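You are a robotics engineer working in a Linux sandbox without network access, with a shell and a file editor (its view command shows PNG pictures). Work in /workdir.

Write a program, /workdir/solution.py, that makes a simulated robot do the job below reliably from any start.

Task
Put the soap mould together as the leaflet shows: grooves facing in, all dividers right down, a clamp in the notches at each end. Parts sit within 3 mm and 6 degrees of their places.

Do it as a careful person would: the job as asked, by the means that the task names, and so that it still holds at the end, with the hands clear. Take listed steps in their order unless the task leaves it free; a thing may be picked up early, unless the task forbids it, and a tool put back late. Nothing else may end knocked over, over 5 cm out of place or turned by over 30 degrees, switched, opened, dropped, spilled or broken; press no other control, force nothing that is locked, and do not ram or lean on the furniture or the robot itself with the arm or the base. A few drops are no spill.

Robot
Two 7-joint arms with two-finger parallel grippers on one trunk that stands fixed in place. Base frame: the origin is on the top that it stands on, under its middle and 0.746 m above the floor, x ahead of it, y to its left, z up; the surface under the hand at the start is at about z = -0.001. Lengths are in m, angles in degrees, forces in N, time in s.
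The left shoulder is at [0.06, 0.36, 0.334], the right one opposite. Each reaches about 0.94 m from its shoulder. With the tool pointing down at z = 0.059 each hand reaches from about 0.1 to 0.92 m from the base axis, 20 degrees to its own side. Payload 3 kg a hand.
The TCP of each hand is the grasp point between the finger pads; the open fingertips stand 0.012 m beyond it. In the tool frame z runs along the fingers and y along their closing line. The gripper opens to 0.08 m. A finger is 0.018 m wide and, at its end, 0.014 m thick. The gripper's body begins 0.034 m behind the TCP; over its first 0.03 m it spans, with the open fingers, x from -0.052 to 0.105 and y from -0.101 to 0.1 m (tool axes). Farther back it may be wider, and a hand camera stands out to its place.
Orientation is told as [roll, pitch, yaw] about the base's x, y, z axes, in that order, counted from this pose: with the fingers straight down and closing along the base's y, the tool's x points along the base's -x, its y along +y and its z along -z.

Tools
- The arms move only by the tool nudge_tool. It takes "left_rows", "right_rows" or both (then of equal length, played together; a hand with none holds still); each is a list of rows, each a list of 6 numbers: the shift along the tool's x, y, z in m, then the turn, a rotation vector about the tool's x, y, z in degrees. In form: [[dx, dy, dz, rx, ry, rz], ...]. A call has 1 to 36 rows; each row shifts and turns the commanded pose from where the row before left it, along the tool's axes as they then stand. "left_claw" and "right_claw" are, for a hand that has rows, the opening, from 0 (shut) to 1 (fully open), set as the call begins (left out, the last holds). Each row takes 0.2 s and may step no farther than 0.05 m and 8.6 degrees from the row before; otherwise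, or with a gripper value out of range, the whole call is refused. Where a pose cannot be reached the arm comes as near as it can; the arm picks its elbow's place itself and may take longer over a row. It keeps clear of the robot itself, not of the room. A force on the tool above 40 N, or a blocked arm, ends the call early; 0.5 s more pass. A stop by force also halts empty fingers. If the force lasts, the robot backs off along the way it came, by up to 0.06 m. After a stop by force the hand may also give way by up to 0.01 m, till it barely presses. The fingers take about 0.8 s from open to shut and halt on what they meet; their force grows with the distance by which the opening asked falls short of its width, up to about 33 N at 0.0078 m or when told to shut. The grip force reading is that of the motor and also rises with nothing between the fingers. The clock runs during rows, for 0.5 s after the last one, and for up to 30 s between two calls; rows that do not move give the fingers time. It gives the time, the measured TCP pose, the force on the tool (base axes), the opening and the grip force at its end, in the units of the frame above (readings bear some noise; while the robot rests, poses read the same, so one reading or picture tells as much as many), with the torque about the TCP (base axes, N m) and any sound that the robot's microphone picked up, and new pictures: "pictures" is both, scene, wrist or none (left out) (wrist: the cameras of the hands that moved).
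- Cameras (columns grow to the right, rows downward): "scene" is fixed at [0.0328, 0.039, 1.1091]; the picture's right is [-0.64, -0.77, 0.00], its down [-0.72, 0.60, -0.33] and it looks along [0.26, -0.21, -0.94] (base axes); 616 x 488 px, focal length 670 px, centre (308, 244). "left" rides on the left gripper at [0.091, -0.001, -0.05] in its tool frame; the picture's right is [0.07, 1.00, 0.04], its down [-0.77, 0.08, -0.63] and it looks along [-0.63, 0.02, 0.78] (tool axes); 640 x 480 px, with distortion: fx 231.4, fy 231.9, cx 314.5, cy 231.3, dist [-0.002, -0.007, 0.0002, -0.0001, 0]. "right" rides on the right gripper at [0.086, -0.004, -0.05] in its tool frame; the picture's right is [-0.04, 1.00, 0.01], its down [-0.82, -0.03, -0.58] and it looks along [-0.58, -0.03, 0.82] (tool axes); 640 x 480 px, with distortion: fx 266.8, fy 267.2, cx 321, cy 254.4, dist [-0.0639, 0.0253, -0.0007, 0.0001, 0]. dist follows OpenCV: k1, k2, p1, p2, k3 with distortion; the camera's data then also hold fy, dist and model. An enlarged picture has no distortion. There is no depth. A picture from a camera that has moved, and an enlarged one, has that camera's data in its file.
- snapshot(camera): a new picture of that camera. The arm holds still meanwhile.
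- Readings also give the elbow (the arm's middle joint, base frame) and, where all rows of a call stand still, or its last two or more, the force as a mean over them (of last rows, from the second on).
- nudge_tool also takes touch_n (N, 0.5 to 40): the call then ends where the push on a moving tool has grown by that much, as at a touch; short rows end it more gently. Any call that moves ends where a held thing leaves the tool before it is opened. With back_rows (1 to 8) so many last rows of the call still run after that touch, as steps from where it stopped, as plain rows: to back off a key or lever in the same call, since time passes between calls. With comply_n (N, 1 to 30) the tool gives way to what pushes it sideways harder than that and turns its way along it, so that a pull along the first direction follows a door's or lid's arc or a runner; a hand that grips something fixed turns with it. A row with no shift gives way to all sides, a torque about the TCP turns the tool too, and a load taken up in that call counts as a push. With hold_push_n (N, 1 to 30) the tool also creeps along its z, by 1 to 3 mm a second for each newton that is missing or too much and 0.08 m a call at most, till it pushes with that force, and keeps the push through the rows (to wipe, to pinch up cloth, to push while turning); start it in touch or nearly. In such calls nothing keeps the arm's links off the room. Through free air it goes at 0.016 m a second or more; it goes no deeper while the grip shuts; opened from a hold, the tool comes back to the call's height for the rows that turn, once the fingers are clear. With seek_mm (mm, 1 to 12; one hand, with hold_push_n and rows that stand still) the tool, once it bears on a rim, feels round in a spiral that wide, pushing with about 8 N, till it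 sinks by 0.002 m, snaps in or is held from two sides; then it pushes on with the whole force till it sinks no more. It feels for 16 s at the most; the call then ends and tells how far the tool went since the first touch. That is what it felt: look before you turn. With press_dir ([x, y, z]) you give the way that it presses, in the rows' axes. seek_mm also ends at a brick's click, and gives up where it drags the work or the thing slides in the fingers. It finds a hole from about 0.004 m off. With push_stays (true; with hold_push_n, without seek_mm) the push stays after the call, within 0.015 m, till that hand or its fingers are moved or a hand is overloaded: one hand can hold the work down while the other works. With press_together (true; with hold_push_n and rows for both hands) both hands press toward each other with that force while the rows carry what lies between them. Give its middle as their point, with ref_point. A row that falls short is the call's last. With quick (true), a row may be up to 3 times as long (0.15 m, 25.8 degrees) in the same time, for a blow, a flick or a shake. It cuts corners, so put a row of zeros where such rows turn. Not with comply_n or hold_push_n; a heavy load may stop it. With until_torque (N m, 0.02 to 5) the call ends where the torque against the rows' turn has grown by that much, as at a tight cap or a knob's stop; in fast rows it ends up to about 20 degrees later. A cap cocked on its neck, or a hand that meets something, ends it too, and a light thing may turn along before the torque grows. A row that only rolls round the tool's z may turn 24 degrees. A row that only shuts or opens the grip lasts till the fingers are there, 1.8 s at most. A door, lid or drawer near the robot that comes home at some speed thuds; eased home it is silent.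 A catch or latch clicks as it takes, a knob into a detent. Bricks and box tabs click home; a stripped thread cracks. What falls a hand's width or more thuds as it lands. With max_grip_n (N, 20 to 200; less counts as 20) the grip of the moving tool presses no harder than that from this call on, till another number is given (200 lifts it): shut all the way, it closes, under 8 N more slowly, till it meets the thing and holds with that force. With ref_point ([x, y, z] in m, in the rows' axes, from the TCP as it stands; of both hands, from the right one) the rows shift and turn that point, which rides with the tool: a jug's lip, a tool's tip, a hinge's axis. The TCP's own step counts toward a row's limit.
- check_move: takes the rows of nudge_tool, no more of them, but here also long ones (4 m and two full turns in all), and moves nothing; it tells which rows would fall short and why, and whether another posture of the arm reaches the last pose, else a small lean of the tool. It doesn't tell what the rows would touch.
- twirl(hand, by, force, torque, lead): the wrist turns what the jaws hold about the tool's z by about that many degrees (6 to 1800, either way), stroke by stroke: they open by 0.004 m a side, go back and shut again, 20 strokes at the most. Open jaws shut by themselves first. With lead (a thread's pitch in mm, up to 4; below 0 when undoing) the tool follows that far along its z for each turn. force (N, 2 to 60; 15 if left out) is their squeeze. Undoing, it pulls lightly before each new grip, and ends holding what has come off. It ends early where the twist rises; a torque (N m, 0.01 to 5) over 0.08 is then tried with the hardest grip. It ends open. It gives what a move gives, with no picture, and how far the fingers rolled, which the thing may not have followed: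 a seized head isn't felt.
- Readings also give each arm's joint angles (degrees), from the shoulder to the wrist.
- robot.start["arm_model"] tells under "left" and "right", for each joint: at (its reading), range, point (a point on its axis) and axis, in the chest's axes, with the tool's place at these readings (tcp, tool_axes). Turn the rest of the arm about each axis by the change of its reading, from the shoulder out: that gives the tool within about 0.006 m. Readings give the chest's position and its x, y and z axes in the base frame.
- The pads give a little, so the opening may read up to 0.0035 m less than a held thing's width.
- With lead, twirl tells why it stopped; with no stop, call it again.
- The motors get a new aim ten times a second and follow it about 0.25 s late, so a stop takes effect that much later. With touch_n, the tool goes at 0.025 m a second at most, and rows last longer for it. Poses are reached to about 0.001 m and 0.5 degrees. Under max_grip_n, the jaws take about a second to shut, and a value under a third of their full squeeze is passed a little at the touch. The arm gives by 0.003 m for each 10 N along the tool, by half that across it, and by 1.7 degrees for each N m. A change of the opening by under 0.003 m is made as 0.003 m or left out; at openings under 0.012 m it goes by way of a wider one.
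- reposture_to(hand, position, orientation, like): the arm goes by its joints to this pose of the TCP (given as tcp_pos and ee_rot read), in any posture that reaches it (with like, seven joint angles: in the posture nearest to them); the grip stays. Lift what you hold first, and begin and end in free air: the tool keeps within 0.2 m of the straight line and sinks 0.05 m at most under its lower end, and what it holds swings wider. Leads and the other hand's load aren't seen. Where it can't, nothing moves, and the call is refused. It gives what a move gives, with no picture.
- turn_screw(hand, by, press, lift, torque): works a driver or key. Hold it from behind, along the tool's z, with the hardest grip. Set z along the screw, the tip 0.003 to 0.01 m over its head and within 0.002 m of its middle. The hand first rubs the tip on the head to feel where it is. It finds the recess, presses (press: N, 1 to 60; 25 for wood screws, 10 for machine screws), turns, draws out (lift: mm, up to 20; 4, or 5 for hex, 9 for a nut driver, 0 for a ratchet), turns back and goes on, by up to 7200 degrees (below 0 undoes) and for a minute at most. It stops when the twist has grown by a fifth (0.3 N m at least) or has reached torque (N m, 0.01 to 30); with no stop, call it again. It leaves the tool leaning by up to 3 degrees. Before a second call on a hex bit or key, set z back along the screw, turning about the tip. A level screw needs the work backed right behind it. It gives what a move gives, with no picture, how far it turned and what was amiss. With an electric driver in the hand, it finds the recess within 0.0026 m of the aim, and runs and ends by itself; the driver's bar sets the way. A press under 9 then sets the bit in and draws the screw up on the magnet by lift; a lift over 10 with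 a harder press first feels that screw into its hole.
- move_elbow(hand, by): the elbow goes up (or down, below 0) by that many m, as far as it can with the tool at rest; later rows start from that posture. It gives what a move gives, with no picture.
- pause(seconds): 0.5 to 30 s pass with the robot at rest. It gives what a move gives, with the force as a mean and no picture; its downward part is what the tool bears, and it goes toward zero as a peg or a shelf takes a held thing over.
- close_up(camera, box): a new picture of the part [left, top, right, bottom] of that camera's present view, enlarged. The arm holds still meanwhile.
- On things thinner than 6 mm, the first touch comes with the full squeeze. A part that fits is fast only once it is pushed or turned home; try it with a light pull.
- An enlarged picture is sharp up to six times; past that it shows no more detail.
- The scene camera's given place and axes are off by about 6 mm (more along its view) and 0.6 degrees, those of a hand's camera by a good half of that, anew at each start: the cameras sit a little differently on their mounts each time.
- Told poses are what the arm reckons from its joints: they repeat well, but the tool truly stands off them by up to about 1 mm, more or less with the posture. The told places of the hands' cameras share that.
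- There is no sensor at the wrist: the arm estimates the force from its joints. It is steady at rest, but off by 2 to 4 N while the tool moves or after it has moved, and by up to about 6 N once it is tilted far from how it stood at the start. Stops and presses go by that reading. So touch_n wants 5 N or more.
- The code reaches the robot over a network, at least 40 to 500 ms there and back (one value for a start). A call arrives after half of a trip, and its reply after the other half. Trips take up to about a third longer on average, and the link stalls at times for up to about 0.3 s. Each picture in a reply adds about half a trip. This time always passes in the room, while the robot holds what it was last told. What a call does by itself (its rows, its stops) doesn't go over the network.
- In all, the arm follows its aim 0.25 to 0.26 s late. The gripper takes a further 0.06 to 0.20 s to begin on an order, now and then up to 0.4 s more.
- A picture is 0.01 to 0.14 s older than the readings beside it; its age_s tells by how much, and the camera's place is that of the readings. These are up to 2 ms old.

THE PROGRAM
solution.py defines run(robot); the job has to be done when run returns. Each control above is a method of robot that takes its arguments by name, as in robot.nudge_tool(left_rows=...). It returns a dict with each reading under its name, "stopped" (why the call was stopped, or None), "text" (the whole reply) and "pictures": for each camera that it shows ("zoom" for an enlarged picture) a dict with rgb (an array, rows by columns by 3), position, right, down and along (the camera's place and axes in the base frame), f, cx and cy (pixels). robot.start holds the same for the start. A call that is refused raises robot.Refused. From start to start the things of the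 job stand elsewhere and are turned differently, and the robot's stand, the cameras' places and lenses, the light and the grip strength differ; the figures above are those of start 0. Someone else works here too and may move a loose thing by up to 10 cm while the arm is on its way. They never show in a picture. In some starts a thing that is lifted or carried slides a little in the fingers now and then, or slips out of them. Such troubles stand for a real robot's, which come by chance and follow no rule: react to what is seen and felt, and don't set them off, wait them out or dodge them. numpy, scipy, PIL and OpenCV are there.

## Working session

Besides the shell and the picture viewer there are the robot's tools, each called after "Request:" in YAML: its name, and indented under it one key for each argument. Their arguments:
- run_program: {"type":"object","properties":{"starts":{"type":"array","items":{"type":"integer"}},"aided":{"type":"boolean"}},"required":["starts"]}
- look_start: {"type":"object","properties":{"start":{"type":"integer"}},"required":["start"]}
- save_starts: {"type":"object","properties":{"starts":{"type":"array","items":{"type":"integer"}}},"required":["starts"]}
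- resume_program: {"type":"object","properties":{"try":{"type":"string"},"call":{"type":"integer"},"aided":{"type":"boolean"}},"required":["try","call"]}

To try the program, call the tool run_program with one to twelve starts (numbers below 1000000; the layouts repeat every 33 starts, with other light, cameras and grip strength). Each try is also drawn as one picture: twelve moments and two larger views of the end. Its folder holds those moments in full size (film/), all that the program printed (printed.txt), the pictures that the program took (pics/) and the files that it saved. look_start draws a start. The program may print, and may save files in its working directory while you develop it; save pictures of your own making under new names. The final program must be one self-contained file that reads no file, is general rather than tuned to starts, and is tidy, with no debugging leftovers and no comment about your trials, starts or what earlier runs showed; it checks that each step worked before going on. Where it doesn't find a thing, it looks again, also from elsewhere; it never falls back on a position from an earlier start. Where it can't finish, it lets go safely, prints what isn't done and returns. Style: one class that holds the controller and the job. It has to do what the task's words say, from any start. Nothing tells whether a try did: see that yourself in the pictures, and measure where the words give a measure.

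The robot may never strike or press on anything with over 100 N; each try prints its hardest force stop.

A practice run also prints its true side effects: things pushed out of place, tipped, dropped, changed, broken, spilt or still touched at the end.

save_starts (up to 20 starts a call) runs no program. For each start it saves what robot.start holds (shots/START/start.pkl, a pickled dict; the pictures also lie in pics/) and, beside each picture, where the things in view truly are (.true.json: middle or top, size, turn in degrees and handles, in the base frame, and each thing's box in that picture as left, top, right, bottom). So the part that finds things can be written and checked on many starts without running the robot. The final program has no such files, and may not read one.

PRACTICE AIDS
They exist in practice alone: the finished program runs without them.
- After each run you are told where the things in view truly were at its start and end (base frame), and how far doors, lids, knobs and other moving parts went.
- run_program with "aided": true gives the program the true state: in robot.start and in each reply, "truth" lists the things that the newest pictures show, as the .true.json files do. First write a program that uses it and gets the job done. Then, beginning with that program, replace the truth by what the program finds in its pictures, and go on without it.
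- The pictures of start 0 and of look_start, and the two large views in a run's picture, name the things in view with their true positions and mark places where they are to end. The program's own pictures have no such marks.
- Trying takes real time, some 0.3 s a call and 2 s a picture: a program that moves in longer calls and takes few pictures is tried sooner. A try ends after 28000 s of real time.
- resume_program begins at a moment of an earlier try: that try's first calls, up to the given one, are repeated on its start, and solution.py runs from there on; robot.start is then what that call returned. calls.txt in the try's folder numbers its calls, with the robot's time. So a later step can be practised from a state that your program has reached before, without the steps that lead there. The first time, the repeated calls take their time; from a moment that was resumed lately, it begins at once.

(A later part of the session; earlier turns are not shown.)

```bash
cd /workdir && cat src/g_put.py src/h_job.py
```

```text
    # ---------------------------------------------------------------- putting parts in

    def lay_out_seats(self):
        """The places of the parts on the base, with the heights above them at which the way gets narrow."""
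        for kind, foot, narrows, spots in (
                ("long wall", -SLOT_DEPTH, [SLOT_DEPTH], [(0, -SLOT_Y, 0), (0, SLOT_Y, 180)]),
                ("end wall", 0, [RIM], [(-END_X, 0, -90), (END_X, 0, 90)]),
                ("long divider", 0, [RIM], [(0, 0, 0)]),
                ("cross divider", 0, [RIM, SLIT], [(x, 0, 90) for x in (-CROSS_X, 0, CROSS_X)]),
                ("clamp", RIM - NOTCH_DEPTH - CLAMP_LEG, [CLAMP_LEG, NOTCH_DEPTH], [(-CLAMP_X, 0, 90), (CLAMP_X, 0, 90)])):
            height = DESIGN["base"][0][2] / 2 + foot + DESIGN[kind][0][2] / 2
            for x, y, yaw in spots:
                place = pose(*np.array([x, y, height]) * self.scale * MM, yaw=yaw)
                self.seats.append(Record(key=object(), kind=kind, narrows=np.array(narrows) * self.scale * MM, failures=0,
                                         ways=[place] if "wall" in kind else [place, place @ pose(yaw=180)]))

    def seated(self, kind):
        return [thing for thing in self.things if thing.seat and thing.kind == kind]

    def free_seats(self, kind):
        taken = [thing.seat for thing in self.seated(kind)]
        return [seat for seat in self.seats if seat.kind == kind and seat not in taken]

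    def offsets(self, part, goal):
        """Where the two lower corners of a part are from where they should end, in the goal's axes."""
        corners = grid((-1, 1), [0], [-1]) * self.shapes[part.kind].half
        return carry(inv(goal) @ where(part), corners) - corners

    def note_seat(self, part):
        """Notes the seat whose last narrow a free part has passed, if any, and how high its two ends still are."""
        part.seat = None
        for seat in self.free_seats(part.kind):
            for way in seat.ways:
                off = self.offsets(part, where(self.base) @ way)
                if (abs(off[:, :2]).max() < 0.003 and abs(off[:, 2]).max() < seat.narrows[-1] - 0.0008
                        and gap(where(part), where(self.base) @ way)[1] < 6):
                    part.seat, part.way, part.high = seat, way, off[:, 2]
        hang(part, self.base if part.seat else None)

    def aim(self, kind, way, deep):
        """The part's final pose, going by where the mouths of its grooves and slits really are."""
        ideal = where(self.base) @ way
        if kind == "long wall":
            return ideal

        def mouth(mate, height):
            spot = carry(inv(mate.way), way[:3, 3]) * (1, 0, 0) + (0, 0, height * self.shapes[mate.kind].half[2])
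            return carry(inv(ideal) @ where(mate), spot)

        mates = self.seated("end wall" if kind == "long divider" else "long wall")
        first, second = sorted((mouth(mate, 1) for mate in mates), key=lambda spot: spot[0])
        middle = (first + second) / 2
        if deep and kind == "cross divider":
            middle = 0.3 * middle + 0.7 * mouth(self.seated("long divider")[0], 0.5)
        DS.span = ((second - first) * 1e3).round(1).tolist(), (middle * 1e3).round(1).tolist()  #DBG
        return ideal @ pose(*middle[:2], yaw=np.degrees(np.arctan2(*(second - first)[1::-1])))

    def regain(self, part):
        """Finds a held part anew after it has slid or swung in the fingers."""
        tool, reach = where(part.parent), 2 * self.shapes[part.kind].half[0]
        pictures = [self.shoot(hand, [self.box_around(hand, self.corners(part), 0.05)])[0] for hand in HANDS]
        for picture in pictures:
            self.analyse(picture)
        slips = grid(np.arange(-0.3 * reach, 0.3 * reach, 0.003), [0], np.arange(-0.006, 0.018, 0.002),
                     np.radians(np.arange(-45, 46)))
        places = tool @ frame(0 * slips[:, :3], turn(1, slips[:, 3])) @ frame(slips[:, :3]) @ part.local
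        self.choose(pictures, [part], [where(part), *self.rank(part.kind, places, pictures)[:5]])

    def measure(self, part):
        """Fits a part and the mould, in pictures of both the part's ends from both hands."""
        half = self.shapes[part.kind].half
        others = [self.base] + [thing for thing in self.things if thing.seat and thing is not part]
        for thing in others:
            thing.slack = slack((0.5, 0.5, 0.2), (1, 0.15, 0.3))
        self.base.slack = slack((1, 1, 0.3), (0.15, 0.15, 0.4))
        part.slack = slack((3, 0.7, 3), (0.8, 4, 0.5))
        for attempt in range(3):
            before = self.corners(part)
            ends = [carry(where(part), grid([0.8 * sign, sign], [0], (-1, 0.5)) * half) for sign in (-1, 1)]
            pictures = [picture for hand in HANDS
                        for picture in self.shoot(hand, [self.box_around(hand, end, 0.02) for end in ends])]
            was = part.local  #DBG
            self.fit(pictures, others + [part])
            dbg('   m', dsave(self, 'm', pictures), ' '.join(f'{t.quality * 100:.0f}' for t in others + [part]), 'inhand', dfmt(inv(was) @ part.local), 'miss', dfmt(DS.miss), 'F', [self.reading[h + '_ft_force'] for h in HANDS if self.held[h]], (self.reading['stopped'] or '')[:17])  #DBG
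            if sum(thing.seen * (thing.quality - 0.38) for thing in others) < 0:
                raise RuntimeError("the mould is not where it was")
            if part.quality < 0.55 and not attempt and part in self.held.values():
                self.regain(part)
            elif part.quality > 0.45 and abs(self.corners(part) - before).max() < 0.006:
                return
        raise RuntimeError(f"the {part.kind} is not to be made out")

    def steer(self, hand, *places, **options):
        """Moves the hand so that the held part goes through these poses."""
        to_tool = inv(self.held[hand].local) @ inv(self.tool[hand].local) @ self.told(hand)
        return self.glide(hand, *[place @ to_tool for place in places], **options)

    def entry(self, kind, end, lead, hook):
        """Poses about a narrow that lower one end into it, draw that end against its wall and lower the other."""
        corner = self.shapes[kind].half * (end, 0, -1)
        return [frame(corner + np.array([end * shift, 0, height]) * MM)
                @ pose(pitch=np.degrees(slant * MM / 2 / corner[0])) @ frame(-corner)
                for shift, height, slant in ((-hook, 4, lead), (-hook, 2, lead), (-hook, -2.5, lead),
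                                             (0.7 * hook, -2.5, lead), (0.7 * hook, -2.5, 0), (0, -3.5, 0))]

    def watch(self, hand, spots, bearing, beside):
        """Brings a hand's camera to the side of the other hand's work."""
        if not any(self.take_vantage(hand, spots, bearing, 35, far, beside) for far in (0.2, 0.25, 0.3, 0.36)):
            raise RuntimeError(f"the {hand} hand finds no place to watch from")

    def insert(self, hand, plan):
        """Brings the held part over its seat, leads it through each narrow, takes it down and lets it go."""
        part, seat, way = self.held[hand], plan.seat, plan.way
        self.at_work = [part, seat]
        self.travel(hand, plan.postures[1])
        mouth = where(self.base) @ way @ pose(z=seat.narrows[0])
        spots = carry(mouth, grid((-1, 1), [0], (-1, 0, 1)) * self.shapes[part.kind].half)
        self.watch(OTHER[hand], spots, heading(mouth) + 90, plan.postures)
        self.steer(hand, mouth @ pose(z=0.025), step=0.005, touch_n=7)
        self.measure(part)
        if not self.plan_seat(hand, part, inv(part.local), [seat]):
            raise RuntimeError(f"the {part.kind} has shifted in the fingers")
        for deep, level in enumerate(seat.narrows):
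            lead, hook = (2, 0) if deep else ENTRY[part.kind]
            level = max(level, self.release_height(part, where(self.base) @ way @ inv(part.local))[0] + 0.003)
            for attempt in range(8):
                miss = self.random.normal(size=2) * 0.08 * attempt * MM
                path = [pose(*miss, level) @ place for place in self.entry(part.kind, (1, -1)[attempt % 2], lead, hook)]
                self.steer(hand, self.aim(part.kind, way, deep) @ path[0], step=0.003, touch_n=10)
                self.measure(part)
                goal = self.aim(part.kind, way, deep)
                dbg('over', deep, ((self.offsets(part, goal @ path[0])) * 1e3).round(1).tolist(), DS.span)  #DBG
                self.steer(hand, *[goal @ place for place in path[1:] for _ in range(2)], step=0.0015, touch_n=12)
                self.measure(part)
                off = self.offsets(part, self.aim(part.kind, way, deep))
                dbg('IN  ', deep, attempt, ((off - [0, 0, level]) * 1e3).round(1).tolist(), DS.span)  #DBG
                if off[:, 2].max() < level - 0.0015 and abs(off[:, :2]).max() < 0.002:
                    break
            else:
                raise RuntimeError(f"the {part.kind} doesn't go in")
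        for _ in range(4):
            goal = self.aim(part.kind, way, True)
            height = self.release_height(part, goal @ inv(part.local))[0]
            if self.offsets(part, goal)[:, 2].max() < height + 0.0012:
                break
            self.steer(hand, goal @ pose(z=height), step=0.003, touch_n=10, rest=2)
            self.measure(part)
            dbg('DOWN', round(height * 1e3, 1), (self.offsets(part, self.aim(part.kind, way, True)) * 1e3).round(1).tolist())  #DBG
        self.let_go(hand, self.base)
        self.measure(part)
        self.note_seat(part)
        dbg('SEAT', bool(part.seat), (self.offsets(part, where(self.base) @ way) * 1e3).round(1).tolist())  #DBG
        if not part.seat:
            raise RuntimeError(f"the {part.kind} has not stayed in its place")

    def press(self, part):
        """Pushes a part that stands high in its seat right down with shut fingers."""
        half, options = self.shapes[part.kind].half, []
        spot = where(self.base) @ part.way @ pose(0.45 * half[0] * np.sign(part.high[1] - part.high[0]), 0, half[2])
        for hand, yaw, tilt in itertools.product(HANDS, range(0, 360, 45), (0, -20, 20)):
            tool = spot @ pose(yaw=yaw, pitch=tilt) @ pose(z=FINGERTIP) @ TOOL_DOWN
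            reach = self.hand_room(tool, 0, part)[1] > 0.008 and self.reach(hand, tool, 0.08)
            if reach:
                options.append((reach.cost + abs(tilt) / 4, hand, tool, reach))
        if not options:
            raise RuntimeError(f"no hand can press the {part.kind} down")
        _, hand, tool, reach = min(options, key=lambda option: option[0])
        dbg('PRESS', part.kind, hand, part.high.round(4), dtime())  #DBG
        self.travel(hand, reach.high)
        self.glide(hand, pose(z=part.high.max() + 0.008) @ tool, opening=0, rest=3)
        self.glide(hand, pose(z=-0.003) @ tool, step=0.002, touch_n=10 + 5 * part.presses)
        self.glide(hand, pose(z=0.08) @ tool)
        self.glide(hand, rest=1, opening=FULL_OPENING)

    # ---------------------------------------------------------------- the job

    def forget(self, part):
        self.leads.append(where(part)[:3, 3])
        self.things.remove(part)

    def update(self, pictures):
        """Checks the known things against new pictures, and searches these for the missing ones."""
        parts = [thing for thing in self.things if thing.kind in COUNT and thing not in self.held.values()]
        for thing in parts + [self.base]:
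            thing.slack = slack((1, 1, 1.5), (1.5, 0.7, 0.5))
        self.fit(pictures, [self.base] + parts)
        dbg('update', dsave(self, 'update', pictures), len(pictures), ' '.join(f'{t.kind[:6]}:{t.quality * 100:.0f}/{t.seen:.0f}' for t in [self.base] + parts if t.seen))  #DBG
        if self.base.seen > 60 and self.base.quality < 0.5:
            self.base.slack = slack(3, 1)
            guesses = self.guesses("base", self.lines(pictures, 0.002), pictures, True)[:3]
            self.choose(pictures, [self.base] + [part for part in parts if part.seat],
                        [self.base.local] + [place @ pose(yaw=yaw) for place in guesses for yaw in (0, 180)])
            self.fit(pictures, [self.base] + parts)
        for part in parts:
            if part.seen > 30 and part.quality < 0.42 and not (part.seat and self.base.quality < 0.4):
                self.things.remove(part)
        for upright in (True, False):
            if any(self.missing().values()):
                self.find(pictures, self.missing(), upright)
        for thing in self.things:
            if thing.kind in COUNT and thing not in self.held.values():
                self.note_seat(thing)

    def review(self, points):
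        """Looks at a place from several sides."""
        free = [hand for hand in HANDS if not self.held[hand]]
        hand = min(free, key=lambda hand: abs(norm((points.mean(0) - SHOULDER[hand])[:2]) - 0.4))
        pictures = []
        for azimuth, elevation in ((90, 50), (140, 55), (180, 50), (220, 60), (270, 60), (0, 80)):
            if self.take_vantage(hand, points, azimuth * SIDE[hand], elevation, 0.26):
                pictures += self.shoot(hand, [self.box_around(hand, points, 0.02)])
        if pictures:
            self.update(pictures)

    def recover(self):
        """After a mishap: gets the hands clear, and looks how things stand now."""
        for hand in HANDS:
            self.rise(hand, 0.18)
            if not self.held[hand]:
                self.glide(hand, rest=1, opening=FULL_OPENING)
        if self.leads and not any(self.held.values()):
            self.review(self.leads[-1] * (1, 1, 0) + grid((-0.13, 0.13), (-0.13, 0.13), [0.03]))
        self.leads = []
        self.review(self.corners(self.base))
        if self.base.quality < 0.4:
            self.search()

    def search(self):
        """Looks over the whole table again."""
        pictures = []
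        for hand in HANDS:
            pictures += self.sweep(hand, self.random.uniform(-0.04, 0.06))
        self.update(pictures)

    def undone(self):
        """The kinds of part, in the leaflet's order, that aren't all right down in their seats."""
        return [kind for kind in COUNT
                if sum(part.high.max() < HIGH for part in self.seated(kind)) < COUNT[kind]]

    def advance(self, kind):
        """Does the next thing needed for a step of the leaflet."""
        holder = next((hand for hand in HANDS if self.held[hand]), None)
        seats = self.free_seats(kind)
        high = [part for part in self.seated(kind) if part.high.max() >= HIGH]
        loose = [thing for thing in self.things if thing.kind == kind and not thing.seat]
        if holder and self.held[holder].kind != kind:
            self.put_back(holder)
        elif holder:
            plan = self.plan_seat(holder, self.held[holder], inv(self.held[holder].local), seats)
            if plan:
                self.insert(holder, plan)
            else:
                self.hand_over(holder, seats)
        elif high and high[0].presses < 3:
            self.press(high[0])
            high[0].presses += 1
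            self.review(self.corners(self.base))
        elif high:
            high[0].presses = 0
            self.fetch(high[:1], [high[0].seat])
        elif loose:
            self.fetch([part for part in loose if self.on_base(part)] or loose, seats)
        else:
            self.search()
            if self.missing()[kind] == len(seats):
                raise RuntimeError(f"no {kind} is to be found")

    def on_base(self, part):
        spots = carry(where(part), grid(np.linspace(-1, 1, 9), [0], (-1, 1)) * self.shapes[part.kind].half)
        return (abs(carry(inv(where(self.base)), spots)) < self.shapes["base"].half)[:, :2].all(1).any()

    def put_back(self, hand):
        """Sets the held part down where it was taken from."""
        part = self.held[hand]
        spot = part.home[:3, 3] * (1, 1, 0) + (0, 0, self.table + self.shapes[part.kind].half[2])
        for place in [part.home] + [pose(*spot, yaw=heading(part.home) + yaw) for yaw in (0, 180)]:
            tool = place @ inv(part.local)
            reach = tool[2, 2] < -0.5 and self.reach(hand, tool, 0.1)
            if reach and self.try_travel(hand, reach.high):
                break
        self.glide(hand, pose(z=self.table - self.corners(part)[:, 2].min()) @ self.told(hand), step=0.004, touch_n=7)
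        self.leads.append(where(part)[:3, 3])
        self.let_go(hand)

    def assemble(self):
        """Works through the leaflet until a last look shows it all done."""
        while self.undone():
            while self.undone():
                self.steps += 1
                if self.steps > MOST_STEPS:
                    return
                self.advance(self.undone()[0])
            self.review(self.corners(self.base))

    def work(self):
        for _ in range(MOST_MISHAPS):
            try:
                if self.seats:
                    self.recover()
                else:
                    self.survey()
                    self.lay_out_seats()
                self.assemble()
                break
            except (RuntimeError, self.robot.Refused) as mishap:
                print("Mishap:", mishap)
                dbg('   ', dtime())  #DBG
                for each in self.at_work:
                    each.failures += 1
        for hand in HANDS:
            try:
                if self.held[hand]:
                    self.put_back(hand)
                self.rise(hand, 0.18)
                self.try_travel(hand, PARKED)
            except (RuntimeError, self.robot.Refused) as mishap:
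                print("Mishap:", mishap)
        for t in self.things: dbg(t.kind, t.seat and dfmt(inv(t.way) @ t.local), end='; ')  #DBG
        print("Not done: " + ", ".join(self.undone()) if self.undone() else "The mould is put together.")


def run(robot):
    MouldAssembler(robot).work()
```

```bash
cd /workdir && cat src/c_see.py src/d_fit.py
```

```text
    # ---------------------------------------------------------------- looking

    @staticmethod
    def camera_of(picture):
        axes = np.array([picture["right"], picture["down"], picture["along"]]).T
        return frame(picture["position"], Rotation.from_matrix(axes).as_matrix())

    def shoot(self, hand, boxes):
        """Enlarged pictures of parts of a hand camera's view."""
        shots = [self.robot.close_up(camera=hand, box=[int(x) for x in box])["pictures"]["zoom"] for box in boxes]
        self.note_tool(hand, self.camera_of(shots[-1]) @ inv(self.told_mount[hand]))
        hands = [(where(self.tool[each]), self.opening(each)) for each in HANDS]
        return [Record(rgb=np.ascontiguousarray(shot["rgb"]), focal=shot["f"], hand=hand, tool=self.tool[hand],
                       centre=np.array([shot["cx"], shot["cy"]]) - 0.5, hands=hands) for shot in shots]

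    def sweep(self, hand, shift=0.0):
        """Pictures of the hand's half of the table, from above everything that stands on it."""
        pictures = []
        for x, y in zip((0.3, 0.47, 0.36, 0.52, 0.28, 0.43, 0.25, 0.49), np.linspace(0.56, -0.07, 8) + shift):
            joints = self.posture(hand, pose(x, y * SIDE[hand], 0.33, pitch=150 * (x - 0.33)) @ TOOL_DOWN)
            if joints is not None and self.try_travel(hand, joints):
                pictures += self.shoot(hand, [(0, 0, 380, 285), (260, 0, 640, 285)])
        return pictures

    def corners(self, thing):
        return carry(where(thing), grid((-1, 1), (-1, 1), (-1, 1)) * self.shapes[thing.kind].half)

    def box_around(self, hand, points, pad):
        """The part of a hand camera's view that shows points and some room around them."""
        lens = self.lens[hand]
        local = carry(inv(where(self.tool[hand]) @ self.mount[hand].local), points)
        local = (local[:, None] + grid((-pad, pad), (-pad, pad), [0])).reshape(-1, 3)
        rays = (local / np.maximum(local[:, 2:], 0.01)).clip((-1.6, -1.2, 1), (1.6, 1.2, 1))
        matrix = np.array([[lens["f"], 0, lens["cx"]], [0, lens.get("fy", lens["f"]), lens["cy"]], [0, 0, 1]])
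        pixels = cv2.projectPoints(rays, np.zeros(3), np.zeros(3), matrix, lens.get("dist"))[0][:, 0]
        size = np.array(lens["rgb"].shape[1::-1])
        low, high = pixels.min(0).clip(0, size), pixels.max(0).clip(0, size)
        half = size / 2 * max(((high - low) / size).max(), 0.18)
        middle = ((low + high) / 2).clip(half, size - half)
        return np.r_[middle - half, middle + half]

    def take_vantage(self, hand, points, azimuth, elevation, distance, beside=None):
        """Brings a camera to where it sees points, as near as may be to a wished bearing and distance from them.

        With beside (postures of the other arm) that arm stays at work, and the opposite bearing is as good.
        """
        centre, views = points.mean(0), []
        mount = self.mount[hand].local
        working = [] if beside is None else [(where(self.tool[OTHER[hand]]), self.opening(OTHER[hand]))]
        blockers = [thing for thing in self.things if thing.kind == "leaflet"]
        for _ in range(700):
            around, up, back, swing, dip = self.random.normal(size=5) * (40, 12, 0.05, 15, 10)
            bearing = azimuth + around + 180 * self.random.integers(1 + len(working))
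            height = np.clip(elevation + up, 20, 88)
            eye = centre + pose(pitch=-height, yaw=bearing)[:3, 0] * (distance + abs(back))
            tool = pose(pitch=height - 62 + dip, yaw=bearing + 180 + swing) @ TOOL_DOWN
            tool[:3, 3] = eye - (tool @ mount)[:3, 3]
            views.append(((around / 35) ** 2 + (up / 12) ** 2 + abs(back) / 0.04 + (swing / 40) ** 2 + (dip / 25) ** 2, tool))
        views.sort(key=lambda view: view[0])
        for room in ((0.025, 0.04), (0.045, 0.09), (0.06, 0.13)):
            best = None
            for cost, tool in views:
                if best and cost > best[0]:
                    break
                local = carry(inv(tool @ mount), points)
                unseen = self.hidden(points, (tool @ mount)[:3, 3], working + [(tool, FULL_OPENING)], blockers)
                unseen = np.mean(unseen | (abs(local[:, :2]) > local[:, 2:] * (1, 0.75)).any(1))
                cost += 20 * unseen
                if unseen <= 0.5 and (best is None or cost < best[0]):
                    joints = self.posture(hand, tool, other=PARKED if beside is None else beside, room=room)
                    if joints is not None:
                        best = cost, joints
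            if best is None or self.try_travel(hand, best[1], beside is None):
                return best is not None
        return False

    # ---------------------------------------------------------------- fitting things to pictures

    def camera(self, picture):
        return where(picture.tool) @ self.mount[picture.hand].local

    def project(self, picture, places, points):
        """Columns, rows and depths of a thing's points for each of its poses, and which lie in the picture."""
        relative = np.moveaxis(inv(self.camera(picture)) @ places, -2, 0)[:3].astype(points.dtype)
        x, y, depth = relative[..., :3] @ points.T + relative[..., 3:]
        zoom = picture.focal / np.maximum(depth, 1e-3)
        column, row = x * zoom + float(picture.centre[0]), y * zoom + float(picture.centre[1])
        height, width, _ = picture.rgb.shape
        return column, row, depth, (column > 3) & (column < width - 4) & (row > 3) & (row < height - 4) & (depth > 0.02)

    def hidden(self, points, eye, hands, things):
        """Which points are behind a thing or a hand, seen from the eye."""
        covered = np.zeros(len(points), bool)
        for thing in things:
            shape = self.shapes[thing.kind]
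            covered |= crosses(points, eye, where(thing), shape.low, shape.high)
        for tool, opening in hands:
            inner = opening / MM / 2
            boxes = [((-24, -104, -140), (24, 104, -35)), ((-55, -55, -290), (55, 55, -110))]
            for near, far, back, front in ((0, 16, -12, 11), (0, 23, -26, -12), (6, 28, -40, -26)):
                boxes += [((-11, inner + near, back), (11, inner + far, front)),
                          ((-11, -inner - far, back), (11, -inner - near, front))]
            for low, high in np.array(boxes) * MM:
                covered |= crosses(points, eye, tool, low[None], high[None])
        return covered

    def trace(self, picture, thing, columns, covariance):
        """For each visible piece of a thing's edges: how it moves with the unknowns, and the picture's edges near it."""
        shape, place, camera = self.shapes[thing.kind], where(thing), self.camera(picture)
        sight = carry(inv(place), camera[:3, 3]) - shape.middle
        a, b = (sight * shape.face1).sum(1), (sight * shape.face2).sum(1)
        outline = (a > 0) != (b > 0)
        bulge = unit(np.where(outline[:, None], abs(b)[:, None] * shape.face1 + abs(a)[:, None] * shape.face2,
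                              shape.face1 + shape.face2))
        outward = shape.face1 + shape.face2
        middle = shape.middle + np.where(shape.convex, BEVEL, -BEVEL)[:, None] * MM * (bulge - outward)
        column, row, depth, inside = (each.reshape(2, -1) for each in
                                      self.project(picture, place, np.r_[middle - shape.arm, middle + shape.arm]))
        ends = np.dstack([column, row])
        seen = np.flatnonzero(inside.all(0) & (norm(ends[1] - ends[0], axis=1) > 2) & (depth[0] < 0.6)
                              & np.where(shape.convex, (a > 0) | (b > 0), (a > 0) & (b > 0)))
        if len(seen):
            probes = np.vstack([(shape.middle + 0.0002 * outward + end * shape.arm)[seen] for end in (-0.8, 0.8)])
            others = [other for other in self.things if other is not thing]
            covered = self.hidden(carry(place, probes), camera[:3, 3], picture.hands, others + [thing])
            seen = seen[~covered.reshape(2, -1).any(0)]
        if not len(seen):
            return None
        ends, pixel = ends[:, seen], depth[:, seen].mean(0) / picture.focal
        normal = unit(ends[1] - ends[0]) @ [[0, 1], [-1, 0]]
        points = carry(place, middle[seen])
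        slope = np.c_[normal, -(normal * (ends.mean(0) - picture.centre)).sum(1) / picture.focal]
        pixel = pixel / norm(slope, axis=1)
        across = unit(slope) @ camera[:3, :3].T
        rows = np.zeros((len(seen), len(covariance)))
        rows[:, 0] = (across * (points - place[:3, 3])).sum(1)
        movers = [(node, where(node), 1) for node in lineage(thing)]
        for node, axes, sign in movers + [(picture.tool, where(picture.tool), -1), (self.mount[picture.hand], camera, -1)]:
            if node.key in columns:
                lever = np.cross(points - axes[:3, 3], across)
                rows[:, columns[node.key]] += sign * np.c_[across @ axes[:3, :3], lever @ axes[:3, :3]]

        doubt = np.sqrt(abs((rows @ covariance * rows).sum(1)))
        span = np.minimum((3 * doubt + 0.001) / pixel + 3, 120)
        steps = np.arange(-int(span.max()), int(span.max()) + 1)
        lattice = np.linspace(ends[0], ends[1], 10, axis=1)[:, :, None] + normal[:, None, None] * steps[:, None]
        profile = cv2.remap(picture.rgb, lattice.reshape(-1, len(steps), 2).astype(np.float32), None, cv2.INTER_LINEAR,
                            borderMode=cv2.BORDER_REPLICATE).reshape(len(seen), 10, len(steps), 3).mean(1)
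        change = norm(gaussian_filter1d(profile, 1.0, axis=1, order=1), axis=2)
        left, mid, right = change[:, :-2], change[:, 1:-1], change[:, 2:]
        contrast = mid / (profile[:, 1:-1].mean(2) + 25) * (mid >= left) * (mid > right) * (abs(steps[1:-1]) < span[:, None])
        offset = steps[1:-1] + np.clip(0.5 * (left - right) / (left - 2 * mid + right - 1e-9), -1, 1)
        best = np.argsort(-contrast, axis=1)[:, :5]
        contrast = np.take_along_axis(contrast, best, 1)
        sharp = outline[seen] & ((outward[seen] @ place[2, :3] > -0.5) | (thing in self.held.values()))
        return Record(rows=rows, peaks=np.take_along_axis(offset, best, 1) * pixel[:, None], piece=seen,
                      strength=contrast ** 2 / (contrast ** 2 + 0.06 ** 2), weight=np.where(sharp, 1, 0.5),
                      blur=np.hypot(0.6 * pixel, np.where(sharp, 0.2, 0.4) * MM))

    @staticmethod
    def pool(traces):
        traces = [vars(trace) for trace in traces if trace]
        return traces and Record(**{key: np.asfortranarray(np.concatenate([trace[key] for trace in traces])) for key in traces[0]})

    @staticmethod
    def agreement(trace, shift, widen=1.0):
        """How well each edge found agrees with its piece, when that is shifted across the line of sight."""
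        return trace.strength * np.exp(-0.5 * ((trace.peaks - shift[..., None]) / (widen * trace.blur[:, None])) ** 2)

    def settle(self, trace, rows, step, prior):
        """Robust least squares from a first guess, for unknowns of unit variance about the prior."""
        for widen in (2.5, 2, 1.5, 1.5, 1, 1):
            agreement = self.agreement(trace, rows @ step, widen)
            best = agreement.max(1)
            peaks = np.take_along_axis(trace.peaks, agreement.argmax(1)[:, None], 1)[:, 0]
            weighted = rows.T * (best / (best + 0.3) / trace.blur ** 2)
            information = weighted @ rows + np.eye(len(step))
            step = np.linalg.solve(information, weighted @ peaks + prior)
        score = trace.weight @ self.agreement(trace, rows @ step).max(1) - 0.5 * ((step - prior) ** 2).sum()
        return score, step, information

    def match(self, trace, rows, count=160):
        """The step of the unknowns that fits most edges, from chains of edges paired at random."""
        sizes, basis = np.linalg.eigh(rows.T @ rows)
        basis = basis[:, ::-1][:, :int(np.clip((sizes > (1.5 * MM) ** 2).sum(), 3, 14))]
        reduced, each = rows @ basis, np.arange(count)
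        steps, spread = np.zeros((count, basis.shape[1])), np.tile(np.eye(basis.shape[1]), (count, 1, 1))
        appeal = trace.weight * trace.strength[:, 0] + 1e-6
        for _ in range(basis.shape[1] + 10):
            picks = self.random.choice(len(rows), (count, 5), p=appeal / appeal.sum())
            pulls = reduced[picks] @ spread
            doubts = (pulls * reduced[picks]).sum(2)
            chosen = (doubts * self.random.random(doubts.shape)).argmax(1)
            pick, pull = picks[each, chosen], pulls[each, chosen]
            variance = doubts[each, chosen] + trace.blur[pick] ** 2
            miss = trace.peaks[pick] - (reduced[pick] * steps).sum(1)[:, None]
            odds = trace.strength[pick] * np.exp(-0.5 * miss ** 2 / variance[:, None]) / self.random.exponential(size=miss.shape)
            gain = pull * ((odds.max(1) > 0.05) / variance)[:, None]
            steps += gain * miss[each, odds.argmax(1)][:, None]
            spread -= gain[:, :, None] * pull[:, None]
        scores = np.array([self.agreement(trace, reduced @ step, 2).max(1) @ trace.weight - step @ step / 2 for step in steps])
        zero = np.zeros(rows.shape[1])
        guesses = [zero] + [basis @ steps[i] for i in np.argsort(-scores)[:4]]
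        return max((self.settle(trace, rows, guess, zero) for guess in guesses), key=lambda result: result[0])

    def fit(self, pictures, things, calibrate=False, cameras=True):
        """Moves things (and the cameras) to where their edges fit the pictures, and notes how well they do."""
        nodes = [node for thing in things for node in lineage(thing)]
        nodes += [picture.tool for picture in pictures] * cameras + list(self.mount.values()) * calibrate
        nodes = list({node.key: node for node in nodes}.values())
        columns = {node.key: slice(1 + 6 * i, 7 + 6 * i) for i, node in enumerate(nodes)}
        prior = np.concatenate([[0.015 if calibrate else 1e-7]] + [node.slack for node in nodes])
        covariance, total = np.diag(prior ** 2), np.zeros(len(prior))

        def advance(step):
            total[:] += step
            for node in nodes:
                node.local = node.local @ twist(step[columns[node.key]])
            if calibrate:
                self.set_scale(self.scale * (1 + step[0]))

        def judge(thing, trace, step):
            """The edges across a thing count apart, as the long ones still fit when it has slid lengthwise."""
            support = trace.weight * self.agreement(trace, trace.rows @ step, 1.3).max(1)
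            across = self.shapes[thing.kind].arm[trace.piece, 0] == 0
            thing.seen = trace.weight.sum()
            mean = support.sum() / thing.seen
            thing.quality = min(mean, 0.08 + (support[across].sum() + 3 * mean) / (trace.weight[across].sum() + 3))
            thing.evidence = support.sum() - 0.4 * thing.seen

        for thing in things:
            thing.seen = thing.quality = thing.evidence = 0
            trace = self.pool(self.trace(picture, thing, columns, covariance) for picture in pictures)
            if trace:
                root = np.linalg.cholesky(covariance)
                _, step, information = self.match(trace, trace.rows @ root)
                judge(thing, trace, root @ step)
                if thing.quality > 0.2:
                    advance(root @ step)
                    covariance = root @ inv(information) @ root.T
        for _ in range(2):
            traces = [(thing, self.pool(self.trace(picture, thing, columns, covariance) for picture in pictures))
                      for thing in things if thing.quality > 0.2]
            joint = self.pool(trace for _, trace in traces)
            if joint:
                _, step, information = self.settle(joint, joint.rows * prior, 0 * prior, -total / prior)
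                for thing, trace in traces:
                    if trace:
                        judge(thing, trace, step * prior)
                advance(step * prior)
                covariance = inv(information) * np.outer(prior, prior)

    def choose(self, pictures, things, places):
        """Fits things with the first of them at each of several poses, and keeps what the pictures bear out best."""
        start, results = [thing.local for thing in things], []

        def set_all(poses):
            for thing, local in zip(things, poses):
                thing.local = local

        for place in places:
            set_all(start)
            hang(things[0], things[0].parent, place)
            self.fit(pictures, things, cameras=False)
            results.append((sum(thing.evidence for thing in things), [thing.local for thing in things]))
        dbg('  choose', things[0].kind, [round(r[0]) for r in results])  #DBG
        set_all(max(results, key=lambda result: result[0])[1])
        self.fit(pictures, things, cameras=False)
```

```bash
cd /workdir && cat src/e_find.py src/x_dbg.py; cat dev/res.py dev/ed.py dev/sum.py dev/hist.py; cat dev/body.py
```

```text
    # ---------------------------------------------------------------- finding things

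    @staticmethod
    def analyse(picture):
        """Adds a picture's line segments, its tint, and how much edge there is in each of eight directions."""
        if hasattr(picture, "segments"):
            return
        rgb = cv2.GaussianBlur(picture.rgb.astype(np.float32), (0, 0), 0.7)
        bright = rgb.mean(2)
        picture.tint = (rgb[..., 0] - rgb[..., 2]) / (rgb[..., 0] + rgb[..., 2] + 10)
        detector = cv2.createLineSegmentDetector(quant=1.5, sigma_scale=0.4)
        segments = []
        for channel in (90 * np.log(bright + 20) - 270, 160 * picture.tint + 110):
            found = detector.detect(channel.clip(0, 255).astype(np.uint8))[0]
            ends = np.zeros((0, 2, 2)) if found is None else found.reshape(-1, 2, 2)
            length = norm(ends[:, 1] - ends[:, 0], axis=1)
            segments.append(ends[np.argsort(-length)[:min(120, (length > 22).sum())]])
        picture.segments = np.vstack(segments)
        dy, dx = np.gradient(rgb, axis=(0, 1))
        doubled = ((dx + 1j * dy) ** 2).sum(2) / (bright + 25) ** 2
        strength = (abs(doubled) / (abs(doubled) + 0.08 ** 2)).astype(np.float32)
        angle = np.angle(doubled).astype(np.float32)
        layers = [cv2.dilate(strength * (3 * np.cos(angle - i * np.pi / 4) - 1.8).clip(0, 1), None) for i in range(8)]
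        picture.edginess = np.dstack([(255 * cv2.GaussianBlur(layer, (0, 0), 1)).astype(np.uint8) for layer in layers])

    def lines(self, pictures, tolerance):
        """Straight edges in space (pairs of end points) that pictures from three places or more agree on."""
        rays, eyes = [], []
        for picture in pictures:
            self.analyse(picture)
            camera, ends = self.camera(picture), (picture.segments - picture.centre) / picture.focal
            rays.append(np.dstack([ends, np.ones((len(ends), 2))]) @ camera[:3, :3].T)
            eyes.append(np.tile(camera[:3, 3], (len(ends), 1)))
        rays, eyes = unit(np.vstack(rays)), np.vstack(eyes)
        station = np.unique(eyes.round(3), axis=0, return_inverse=True)[1].ravel()
        planes, course = unit(np.cross(rays[:, 0], rays[:, 1])), unit(rays[:, 1] - rays[:, 0])
        levels, half = (eyes * planes).sum(1), (rays[:, 1] * course).sum(1)

        def votes(mates, backing):
            firsts = np.flatnonzero(np.diff(station[mates], prepend=-1))
            return np.maximum.reduceat(backing, firsts, axis=-1).sum(-1)

        proposals = []
        for i, (ray, eye) in enumerate(zip(rays, eyes)):
            depth = (levels - planes @ eye) / (ray @ planes.T + 1e-12)
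            height = eye[2] + depth * ray[:, 2:]
            mates = np.flatnonzero(((depth > 0.08) & (depth < 0.7) & (height > -0.02) & (height < 0.28)).all(0)
                                   & (abs(planes @ planes[i]) < 0.992))
            ends = eye + depth[:, mates, None] * ray[:, None]
            bearing = np.einsum("emk,mk->em", unit(ends - eyes[mates]), course[mates])
            low, high = bearing.min(0), bearing.max(0)
            shared = np.minimum(high, half[mates]) - np.maximum(low, -half[mates])
            shared /= np.maximum(high - low, 2 * half[mates])
            mates, ends, shared = mates[shared > 0.3], ends[:, shared > 0.3], shared[shared > 0.3]
            if len(mates) > 1:
                miss = abs(ends @ planes[mates].T - levels[mates]).max(0)
                backing = shared * np.maximum(0, 1 - (miss / tolerance) ** 2)
                best = votes(mates, backing).argmax()
                proposals.append((votes(mates, backing[best]), i, ends[:, best].copy(), mates, backing[best].copy()))
        lines, free = [], np.ones(len(rays), bool)
        for _, i, ends, mates, backing in sorted(proposals, key=lambda proposal: -proposal[0]):
            if free[i] and votes(mates, backing * free[mates]) > 1.2:
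                lines.append(ends)
                free[i] = free[mates[backing > 0.2]] = False
        return np.reshape(lines, (-1, 2, 3))

    def rate(self, kind, places, pictures, count):
        """A quick score from 0 to 1 for each of many poses of a thing, from its edges and its tint."""
        shape = self.shapes[kind]
        some = np.flatnonzero(shape.convex)
        some = some[np.linspace(0, len(some) - 1, min(count, len(some))).astype(int)]
        spots = np.r_[grid((-0.6, 0.6), [0], [0.4]), grid((-0.95, -0.25, 0.25, 0.95), [0], [0.9])] * shape.half
        middles, ends = shape.middle[some].astype(np.float32), (shape.middle + shape.arm)[some].astype(np.float32)
        sums = np.zeros((4, len(places)))
        for picture in pictures:
            chosen = np.flatnonzero(self.project(picture, places, middles[::8])[3].any(1))
            near = places[chosen]
            eye = np.einsum("nji,nj->ni", near[:, :3, :3], self.camera(picture)[:3, 3] - near[:, :3, 3])
            a, b = (eye @ face[some].T > (shape.middle * face).sum(1)[some] for face in (shape.face1, shape.face2))
            x, y, _, inside = self.project(picture, near, middles)
            end_x, end_y, _, _ = self.project(picture, near, ends)
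            layer = np.rint(np.arctan2(end_x - x, y - end_y) * 8 / np.pi).astype(int) & 7
            edginess = picture.edginess[np.rint(y * inside).astype(int), np.rint(x * inside).astype(int), layer]
            weight = inside * ((a != b) + 0.4 * (a & b))
            sums[:2, chosen] += (weight * edginess).sum(1) / 255, weight.sum(1)
            x, y, _, inside = self.project(picture, near, spots)
            tint = picture.tint[np.rint(y * inside).astype(int), np.rint(x * inside).astype(int)]
            sums[2:, chosen] += (inside & ((tint < TINT[kind][0]) | (tint > TINT[kind][1]))).sum(1), inside.sum(1)
        return sums[0] / (sums[1] + 0.3 * len(some)) * (1 - sums[2] / (sums[3] + 1))

    def guesses(self, kind, lines, pictures, upright):
        """Poses of a thing that lay one of its long edges along a line, the most likely first."""
        half = self.shapes[kind].half
        rolls = {"leaflet": (-30, 30), "long divider": range(-12, 13, 4), "cross divider": range(-12, 13, 4),
                 "clamp": (0, 90, 180, 270)}.get(kind, (0,)) if upright else range(0, 360, 6)
        around = np.array([pose(roll=roll) @ frame(edge * half) @ pose(yaw=yaw) for roll in rolls
                           for edge in grid([0], (-1, 1), (-1, 1)) for yaw in (0, 180)[:1 + ("wall" in kind)]])
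        places = [np.zeros((0, 4, 4))]
        for line in lines:
            length, course = norm(line[1] - line[0]), unit(line[1] - line[0])
            if min(0.5 * half[0], 0.05) < length < 2.2 * half[0] and abs(course[2]) < (0.12 if upright else 0.95):
                side = unit(np.cross([0, 0, 1], course))
                play = abs(half[0] - length / 2)
                slides = np.linspace(-play, play, int(play / 0.003) + 2)[:, None]
                along = frame(line.mean(0) + slides * course, np.c_[course, side, np.cross(course, side)])
                batch = (along[:, None] @ around).reshape(-1, 4, 4)
                foot = batch[:, 2, 3] - abs(batch[:, 2, :3]) @ half - self.table
                places.append(batch[(foot > -0.01) & (foot < (0.025 if upright else 0.1))])
        return self.rank(kind, np.vstack(places), pictures)

    def rank(self, kind, places, pictures):
        """The best rated of many poses, leaving out those that are close to a better one."""
        for count, keep, views in ((16, 2000, pictures[::1 + 2 * (len(places) > 30000)]), (150, 400, pictures)):
            score = np.concatenate([self.rate(kind, batch, views, count)
                                    for batch in np.array_split(places, len(places) // 10000 + 1)])
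            places = places[np.argsort(-score)[:keep]]
        tops = carry(places, grid([0], [0], (-1, 1)) * self.shapes[kind].half)
        same = norm(tops[:, None] - tops, axis=3).max(2) < 0.012
        return places[~np.tril(same, -1).any(1)]

    def overlap(self, thing, other):
        """The share of a thing that lies well inside another, taken as plain boxes."""
        spots = grid(np.linspace(-0.9, 0.9, 9), [0], (-0.55, 0, 0.55)) * self.shapes[thing.kind].half
        return np.mean(box_distance(carry(where(thing), spots), where(other), self.shapes[other.kind].half) < 0.001)

    def find(self, pictures, wanted, upright=True, tolerance=0.0015):
        """Adds the wanted things (kind: count) that the pictures show to the known ones."""
        lines = self.lines(pictures, tolerance)
        for thing in self.things:
            distance = box_distance(lines, where(thing), self.shapes[thing.kind].half)
            lines = lines[distance.max(1) > 0.002]
        found = []
        for kind, count in wanted.items():
            seats = [where(self.base) @ seat.ways[0] for seat in self.free_seats(kind)]
            for place in [*self.guesses(kind, lines, pictures, upright)[:count + 5], *seats] if count else ():
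                thing = link(place, kind=kind, slack=slack((4, 2, 2), (3, 1, 1)), seat=None, failures=0, presses=0)
                self.fit(pictures, [thing], cameras=False)
                thing.merit = min(thing.quality, 0.1 + self.rate(kind, thing.local[None], pictures, 150)[0])
                found.append(thing)
        wanted = dict(wanted)
        for thing in sorted(found, key=lambda thing: -thing.merit):
            if wanted[thing.kind] and thing.merit > 0.3 and all(self.overlap(thing, other) < 0.25 for other in self.things):
                turns = {"long wall": ((0, 180), (0, 180)), "end wall": ([0], (0, 180))}.get(thing.kind, ((0, 180), [0]))
                self.choose(pictures, [thing], [thing.local @ pose(roll=roll, yaw=yaw) for roll, yaw in grid(*turns)])
                dbg('found', thing.kind, round(thing.merit, 2), round(thing.quality, 2), thing.seen, dtruth(self, thing))  #DBG
                if thing.quality > 0.42 and thing.seen > 60:
                    self.things.append(thing)
                    wanted[thing.kind] -= 1

    def missing(self):
        return {kind: count - sum(thing.kind == kind for thing in self.things) for kind, count in COUNT.items()}

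    def find_large(self, kind, pictures, calibrate):
        """The base or the leaflet; each hand's pictures are searched alone, as the cameras may not agree yet."""
        guesses = []
        for hand in sorted({picture.hand for picture in pictures}):
            own = [picture for picture in pictures if picture.hand == hand]
            guesses.append(self.guesses(kind, self.lines(own, 0.003), own, True)[:3])
        mounts, scale, results = [self.mount[hand].local for hand in HANDS], self.scale, []

        def try_at(place):
            for hand, mount in zip(HANDS, mounts):
                self.mount[hand].local = mount
            self.set_scale(scale)
            thing = link(place, kind=kind, slack=slack(4, 1), seat=None)
            self.fit(pictures, [thing], calibrate, cameras=False)
            return thing

        for place in np.vstack(guesses):
            thing = try_at(place)
            results.append((thing.quality * self.rate(kind, thing.local[None], pictures, 150)[0], thing.local))
        thing = try_at(max(results, key=lambda result: result[0])[1]) if results else None
        dbg(kind, np.round([r[0] for r in results], 2), thing and (thing.quality, thing.seen, dtruth(self, thing)))  #DBG
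        return thing if thing and thing.quality > 0.35 else None

    def survey(self):
        """Finds everything on the table, and measures the parts' scale and how the cameras sit."""
        self.table = 0.26
        for hand in HANDS:
            self.glide(hand, pose(z=max(0.0, 0.38 - self.told(hand)[2, 3])) @ self.told(hand), opening=FULL_OPENING)
        pictures = []
        for shift in (0, 0.04, -0.04):
            self.table = 0.26
            for hand in HANDS:
                self.try_travel(OTHER[hand], PARKED)
                pictures += self.sweep(hand, shift)
            self.table = -0.005
            self.base = self.find_large("base", pictures, True)
            leaflet = self.find_large("leaflet", pictures, False)
            if self.base and leaflet:
                break
        else:
            raise RuntimeError("the base or the leaflet is not to be seen")
        self.things = [self.base, leaflet]
        self.table = self.base.local[2, 3] - self.shapes["base"].half[2] - BOARD_THICKNESS
        self.find(pictures, self.missing())
        for hand in HANDS[::-1]:
            for azimuth, elevation in ((180, 45), (95, 45), (30, 75), (-100, 70)):
                if self.take_vantage(hand, self.corners(self.base), azimuth * SIDE[hand], elevation, 0.27):
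                    pictures += self.shoot(hand, [self.box_around(hand, self.corners(self.base), 0.02)])
        for _ in range(2):
            self.fit(pictures, [thing for thing in self.things if thing is not leaflet], calibrate=True)
        dbg('scale', self.scale, *[(untwist(inv(self.told_mount[h]) @ self.mount[h].local) * 1e3).round(1) for h in HANDS])  #DBG
        dsave(self, 'survey', pictures)  #DBG
        for upright in (True, False):
            if any(self.missing().values()):
                self.find(pictures, self.missing(), upright)
        self.note_racks()
        for thing in self.things: dbg('  ', thing.kind, round(thing.quality, 2), dtruth(self, thing))  #DBG

    def note_racks(self):
        """Notes how the racks run and where their pegs should be, going by the parts that stand in them."""
        racked = [thing for thing in self.things if thing.kind in RACKED and thing.local[2, 2] > 0.95]
        headings = np.array([heading(thing.local) for thing in racked])
        self.rack_heading = min(headings, key=lambda angle: abs(skew(headings - angle)).sum(), default=0)
        for thing, end in itertools.product(racked, (-1, 1)):
            half = self.shapes[thing.kind].half
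            self.snags.append((thing.local @ frame(half * (PEG_X * end, 0, -1)), (0.009, half[1] + 0.007, PEG_HEIGHT)))



import time, pickle, traceback
T0=time.time(); DS=Record(n=0,truth={},calls=0,save=True,miss=np.eye(4),span='')
MOST_MISHAPS=8
import builtins
DS.file=None;DS.recent=[]
def dbg(*a,**k): builtins.print(*a,**k,file=DS.file,flush=True)
print=dbg
def dcheck():
    T={}
    for L in DS.recent[-6:]:
        for t in L: T[t['name'],tuple(np.round(t['centre'],2))]=t
    b=[t for t in T.values() if t['name']=='soap mould base'][-1];m=DS.m
    R=where(m.base)[:3,:3];B=pose(*b['centre'],yaw=b['yaw']);B=min((B,B@pose(yaw=180)),key=lambda X:gap(X,where(m.base))[1])
    B[:3,:3]=R;out=[]
    for s in m.seats:
        W=B@s.ways[0];N={'clamp':'mould clamp'}.get(s.kind,s.kind);c=[t for t in T.values() if t['name']==N]
        if not c: out.append((99,99));continue
        t=min(c,key=lambda t:norm(t['centre']-W[:3,3]));a=t['yaw']+90*(s.kind=='clamp')-np.degrees(np.arctan2(W[1,0],W[0,0]));P=360/len(s.ways)
        out.append((norm(t['centre']-W[:3,3])*1e3,max(t['tilt'],abs((a+P/2)%P-P/2))))
    out=np.array(out);return f"{'OK' if (out<[2.5,4]).all() else 'BAD '+str(out.round().tolist())} {out.max(0).round(1)}"
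def dtime(): return f'real {time.time()-T0:.0f} cpu {time.process_time():.0f} call {DS.calls}'
def dfmt(T):
    v=untwist(T); return '['+' '.join(f'{x:.1f}' for x in v[:3]*1e3)+' | '+' '.join(f'{x:.1f}' for x in np.degrees(v[3:]))+']'
def dtruth(m,t):
    N={'base':'soap mould base','clamp':'mould clamp','leaflet':'mould leaflet'}.get(t.kind,t.kind)
    c=[x for x in DS.truth.values() if x['name']==N]
    if not c: return dfmt(where(t))
    x=min(c,key=lambda x:norm(x['centre']-where(t)[:3,3]))
    P=pose(*x['centre'],yaw=x['yaw']+90*(t.kind=='clamp'),roll=180*(x['tilt']>170))
    if t.kind=='leaflet': P=P@pose(0,-0.02,0.002,roll=-30)
    return 'err'+dfmt(inv(P)@where(t))
def dsave(m,tag,pictures):
    DS.n+=1
    if not DS.save: return DS.n
    P=[Record(**{k:(cv2.imencode('.jpg',v,[cv2.IMWRITE_JPEG_QUALITY,96,cv2.IMWRITE_JPEG_SAMPLING_FACTOR,0x111111])[1] if k=='rgb' else v) for k,v in vars(p).items() if k not in('tint','edginess','segments')}) for p in pictures]
    st={k:v for k,v in vars(m).items() if k not in('robot','shapes','reading','lens')}
    st['reading']={k:v for k,v in m.reading.items() if k!='pictures'}
    st['truth']=DS.recent[-len(P):]
    pickle.dump((st,P),open(f'd{DS.n:03d}_{tag}.pkl','wb'))
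    return DS.n
class Spy:
    def __init__(s,r): s.r=r; s.start=r.start; s.Refused=r.Refused; s.note(r.start)
    def note(s,x):
        if x.get('truth') and x.get('pictures'): DS.recent.append([t for t in x['truth'] if 'centre' in t and 'yaw' in t])
        for t in x.get('truth') or []:
            if 'centre' in t and 'yaw' in t: DS.truth[t['name'],tuple(t['centre'])]=t
    def __getattr__(s,n):
        def f(**k):
            DS.calls+=1
            try: x=getattr(s.r,n)(**k)
            except s.r.Refused as e:
                print('!! REFUSED',n,e)
                if n=='reposture_to':
                    m=DS.m;h=k['hand'];row=untwist(inv(m.told(h))@pose(*k['position'],*k['orientation'])@TOOL_DOWN);row[3:]=np.degrees(row[3:])
                    print('   ',h,m.joints(h).round().tolist(),'->',np.round(k['like']).tolist(),'other',m.joints(OTHER[h]).round().tolist(),np.round(k['position'],3),(m.clearance(h,np.linspace(m.joints(h),k['like'],8))[:,1]*1e3).round())
                raise
            s.note(x)
            tx=x['text']
            if n!='close_up' and (x['stopped'] and 'touch_n' not in k or any(w in tx for w in('out of reach','short','sound','thud','left the'))): print('!!',DS.calls,n,x['stopped'],'|',[l[:200] for l in tx.split('\n') if any(w in l for w in('reach','short','ound','thud','left the'))])
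            return x
        return f
def run(robot):
    DS.file=open('dbg.txt','w')
    DS.m=MouldAssembler(Spy(robot))
    try: DS.m.work()
    except Exception: print('\n'.join(l for l in traceback.format_exc().split('\n') if 'File' in l or 'Error' in l))
    print('END',dtime(),dcheck() if DS.recent else '')
"""python dev/res.py PKLGLOB body.py : solution.py = debug build + embedded state + body (defines go(m))"""
import sys,glob,pickle,base64,zlib,subprocess
subprocess.run(['./mk.sh'])
st,P=pickle.load(open(glob.glob(sys.argv[1])[0],'rb'));st.pop('truth',None)
b=base64.b85encode(zlib.compress(pickle.dumps(st))).decode()
open('solution.py','a').write(f'''
import base64,zlib
STATE={b!r}
def truth_of(m,names,h='right'):
    return [(np.round(np.array(x['centre'])*1e3).tolist(),x['yaw'],x['tilt']) for x in m.robot.snapshot(camera=h)['truth'] if x['name'] in names]
def run(robot):
    DS.file=open('dbg.txt','w')
    r=Spy(robot);r.start=dict(robot.start,pictures={{h:r.snapshot(camera=h)['pictures'][h] for h in HANDS}})
    m=DS.m=MouldAssembler(r);st=pickle.loads(zlib.decompress(base64.b85decode(STATE)));st.pop('reading')
    vars(m).update(st);m.set_scale(m.scale)
    for h in HANDS: m.note_tool(h,m.told(h))
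    try: go(m)
    except Exception: print(traceback.format_exc()[-1500:])
    print('END',dtime())
'''+open(sys.argv[2]).read())
def sub(f,a,b):
    f='/workdir/src/'+f;s=open(f).read();assert s.count(a)==1,(f,a,s.count(a));open(f,'w').write(s.replace(a,b))
def rep(f,name,text):
    """replace method `name` by text"""
    import re
    f='/workdir/src/'+f;s=open(f).read();a=s.index(f'    def {name}(')
    g=re.search(r'\n\n(    def |    @|    # ---|\ndef )',s[a:]);b=a+g.start()+1 if g else len(s.rstrip('\n'))+1
    open(f,'w').write(s[:a]+text.lstrip('\n')+s[b+(not text):])
import sys,glob,re
for d in sorted(glob.glob(f'/workdir/runs/{sys.argv[1]}*')):
    L=open(d+'/dbg.txt').read().split('\n');o=[]
    for l in L:
        if l.startswith('FETCH'): w=l.split(' clock')[0].split();o.append('|'+w[1][0]+w[-3][0]+':'+w[-2][0])
        elif l.startswith('IN'): o.append('i' if l.split()[1]=='0' else 'j')
        elif l.startswith('DOWN'): o.append('d')
        elif l.startswith('PRESS'): o.append(' PRESS ')
        elif l.startswith('HANDOVER'): o.append(' HAND ')
        elif l.startswith('!! REF'): o.append('R')
        elif l.startswith('!!'): o.append(' <'+l[3:110]+'> ')
        elif l.startswith(('Mishap','Not done','END')) or 'Error' in l: o.append(' ['+l+'] ')
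        elif l.startswith('update'): o.append('U')
    print(d.split('/')[-1],''.join(o))
# python dev/hist.py run name : truth history of the things with this name, off the base
import sys,glob,pickle,numpy as np
seen=set()
for f in sorted(glob.glob(f'runs/{sys.argv[1]}/d*.pkl')):
    st,P=pickle.load(open(f,'rb'))
    for L in st['truth']:
        for t in L:
            if t['name']==sys.argv[2] and t['centre'][2]<0.04:
                k=(tuple(np.round(np.array(t['centre'])*250)),t['tilt'])
                if k not in seen: seen.add(k);print(f.split('/')[-1][:-4],st['reading']['clock'],t['centre'],t['yaw'],t['tilt'])
def go(m):
    h='right'
    F=lambda:(m.reading[h+'_ft_force'],m.reading[h+'_torque'],truth_of(m,['long wall','mould parts board']))
    part=m.at_work[0]
    hang(part,m.tool[h]);part.width=m.opening(h);m.held[h]=part
    home=where(part);half=m.shapes[part.kind].half
    print('rest',F())
    m.steer(h,pose(z=0.008)@home,step=0.003,rest=2);print('up8',F())
    end=1
    pivot=frame(half*(end,0,-1));peg=frame(half*(0.55*end,0,0))
    for a in (4,6,8,10):
        P=home@pivot@pose(pitch=a*end)@inv(pivot)
        m.steer(h,P,step=0.003,rest=2);print('pitch',a,F())
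    for a in (3,6):
        Q=P@peg@pose(yaw=-a)@inv(peg)
        m.steer(h,Q,step=0.003,rest=2);print('yaw',a,F())
    for z in (0.008,0.02):
        m.steer(h,pose(z=z)@Q,step=0.003,rest=2);print('up',z,F())
```

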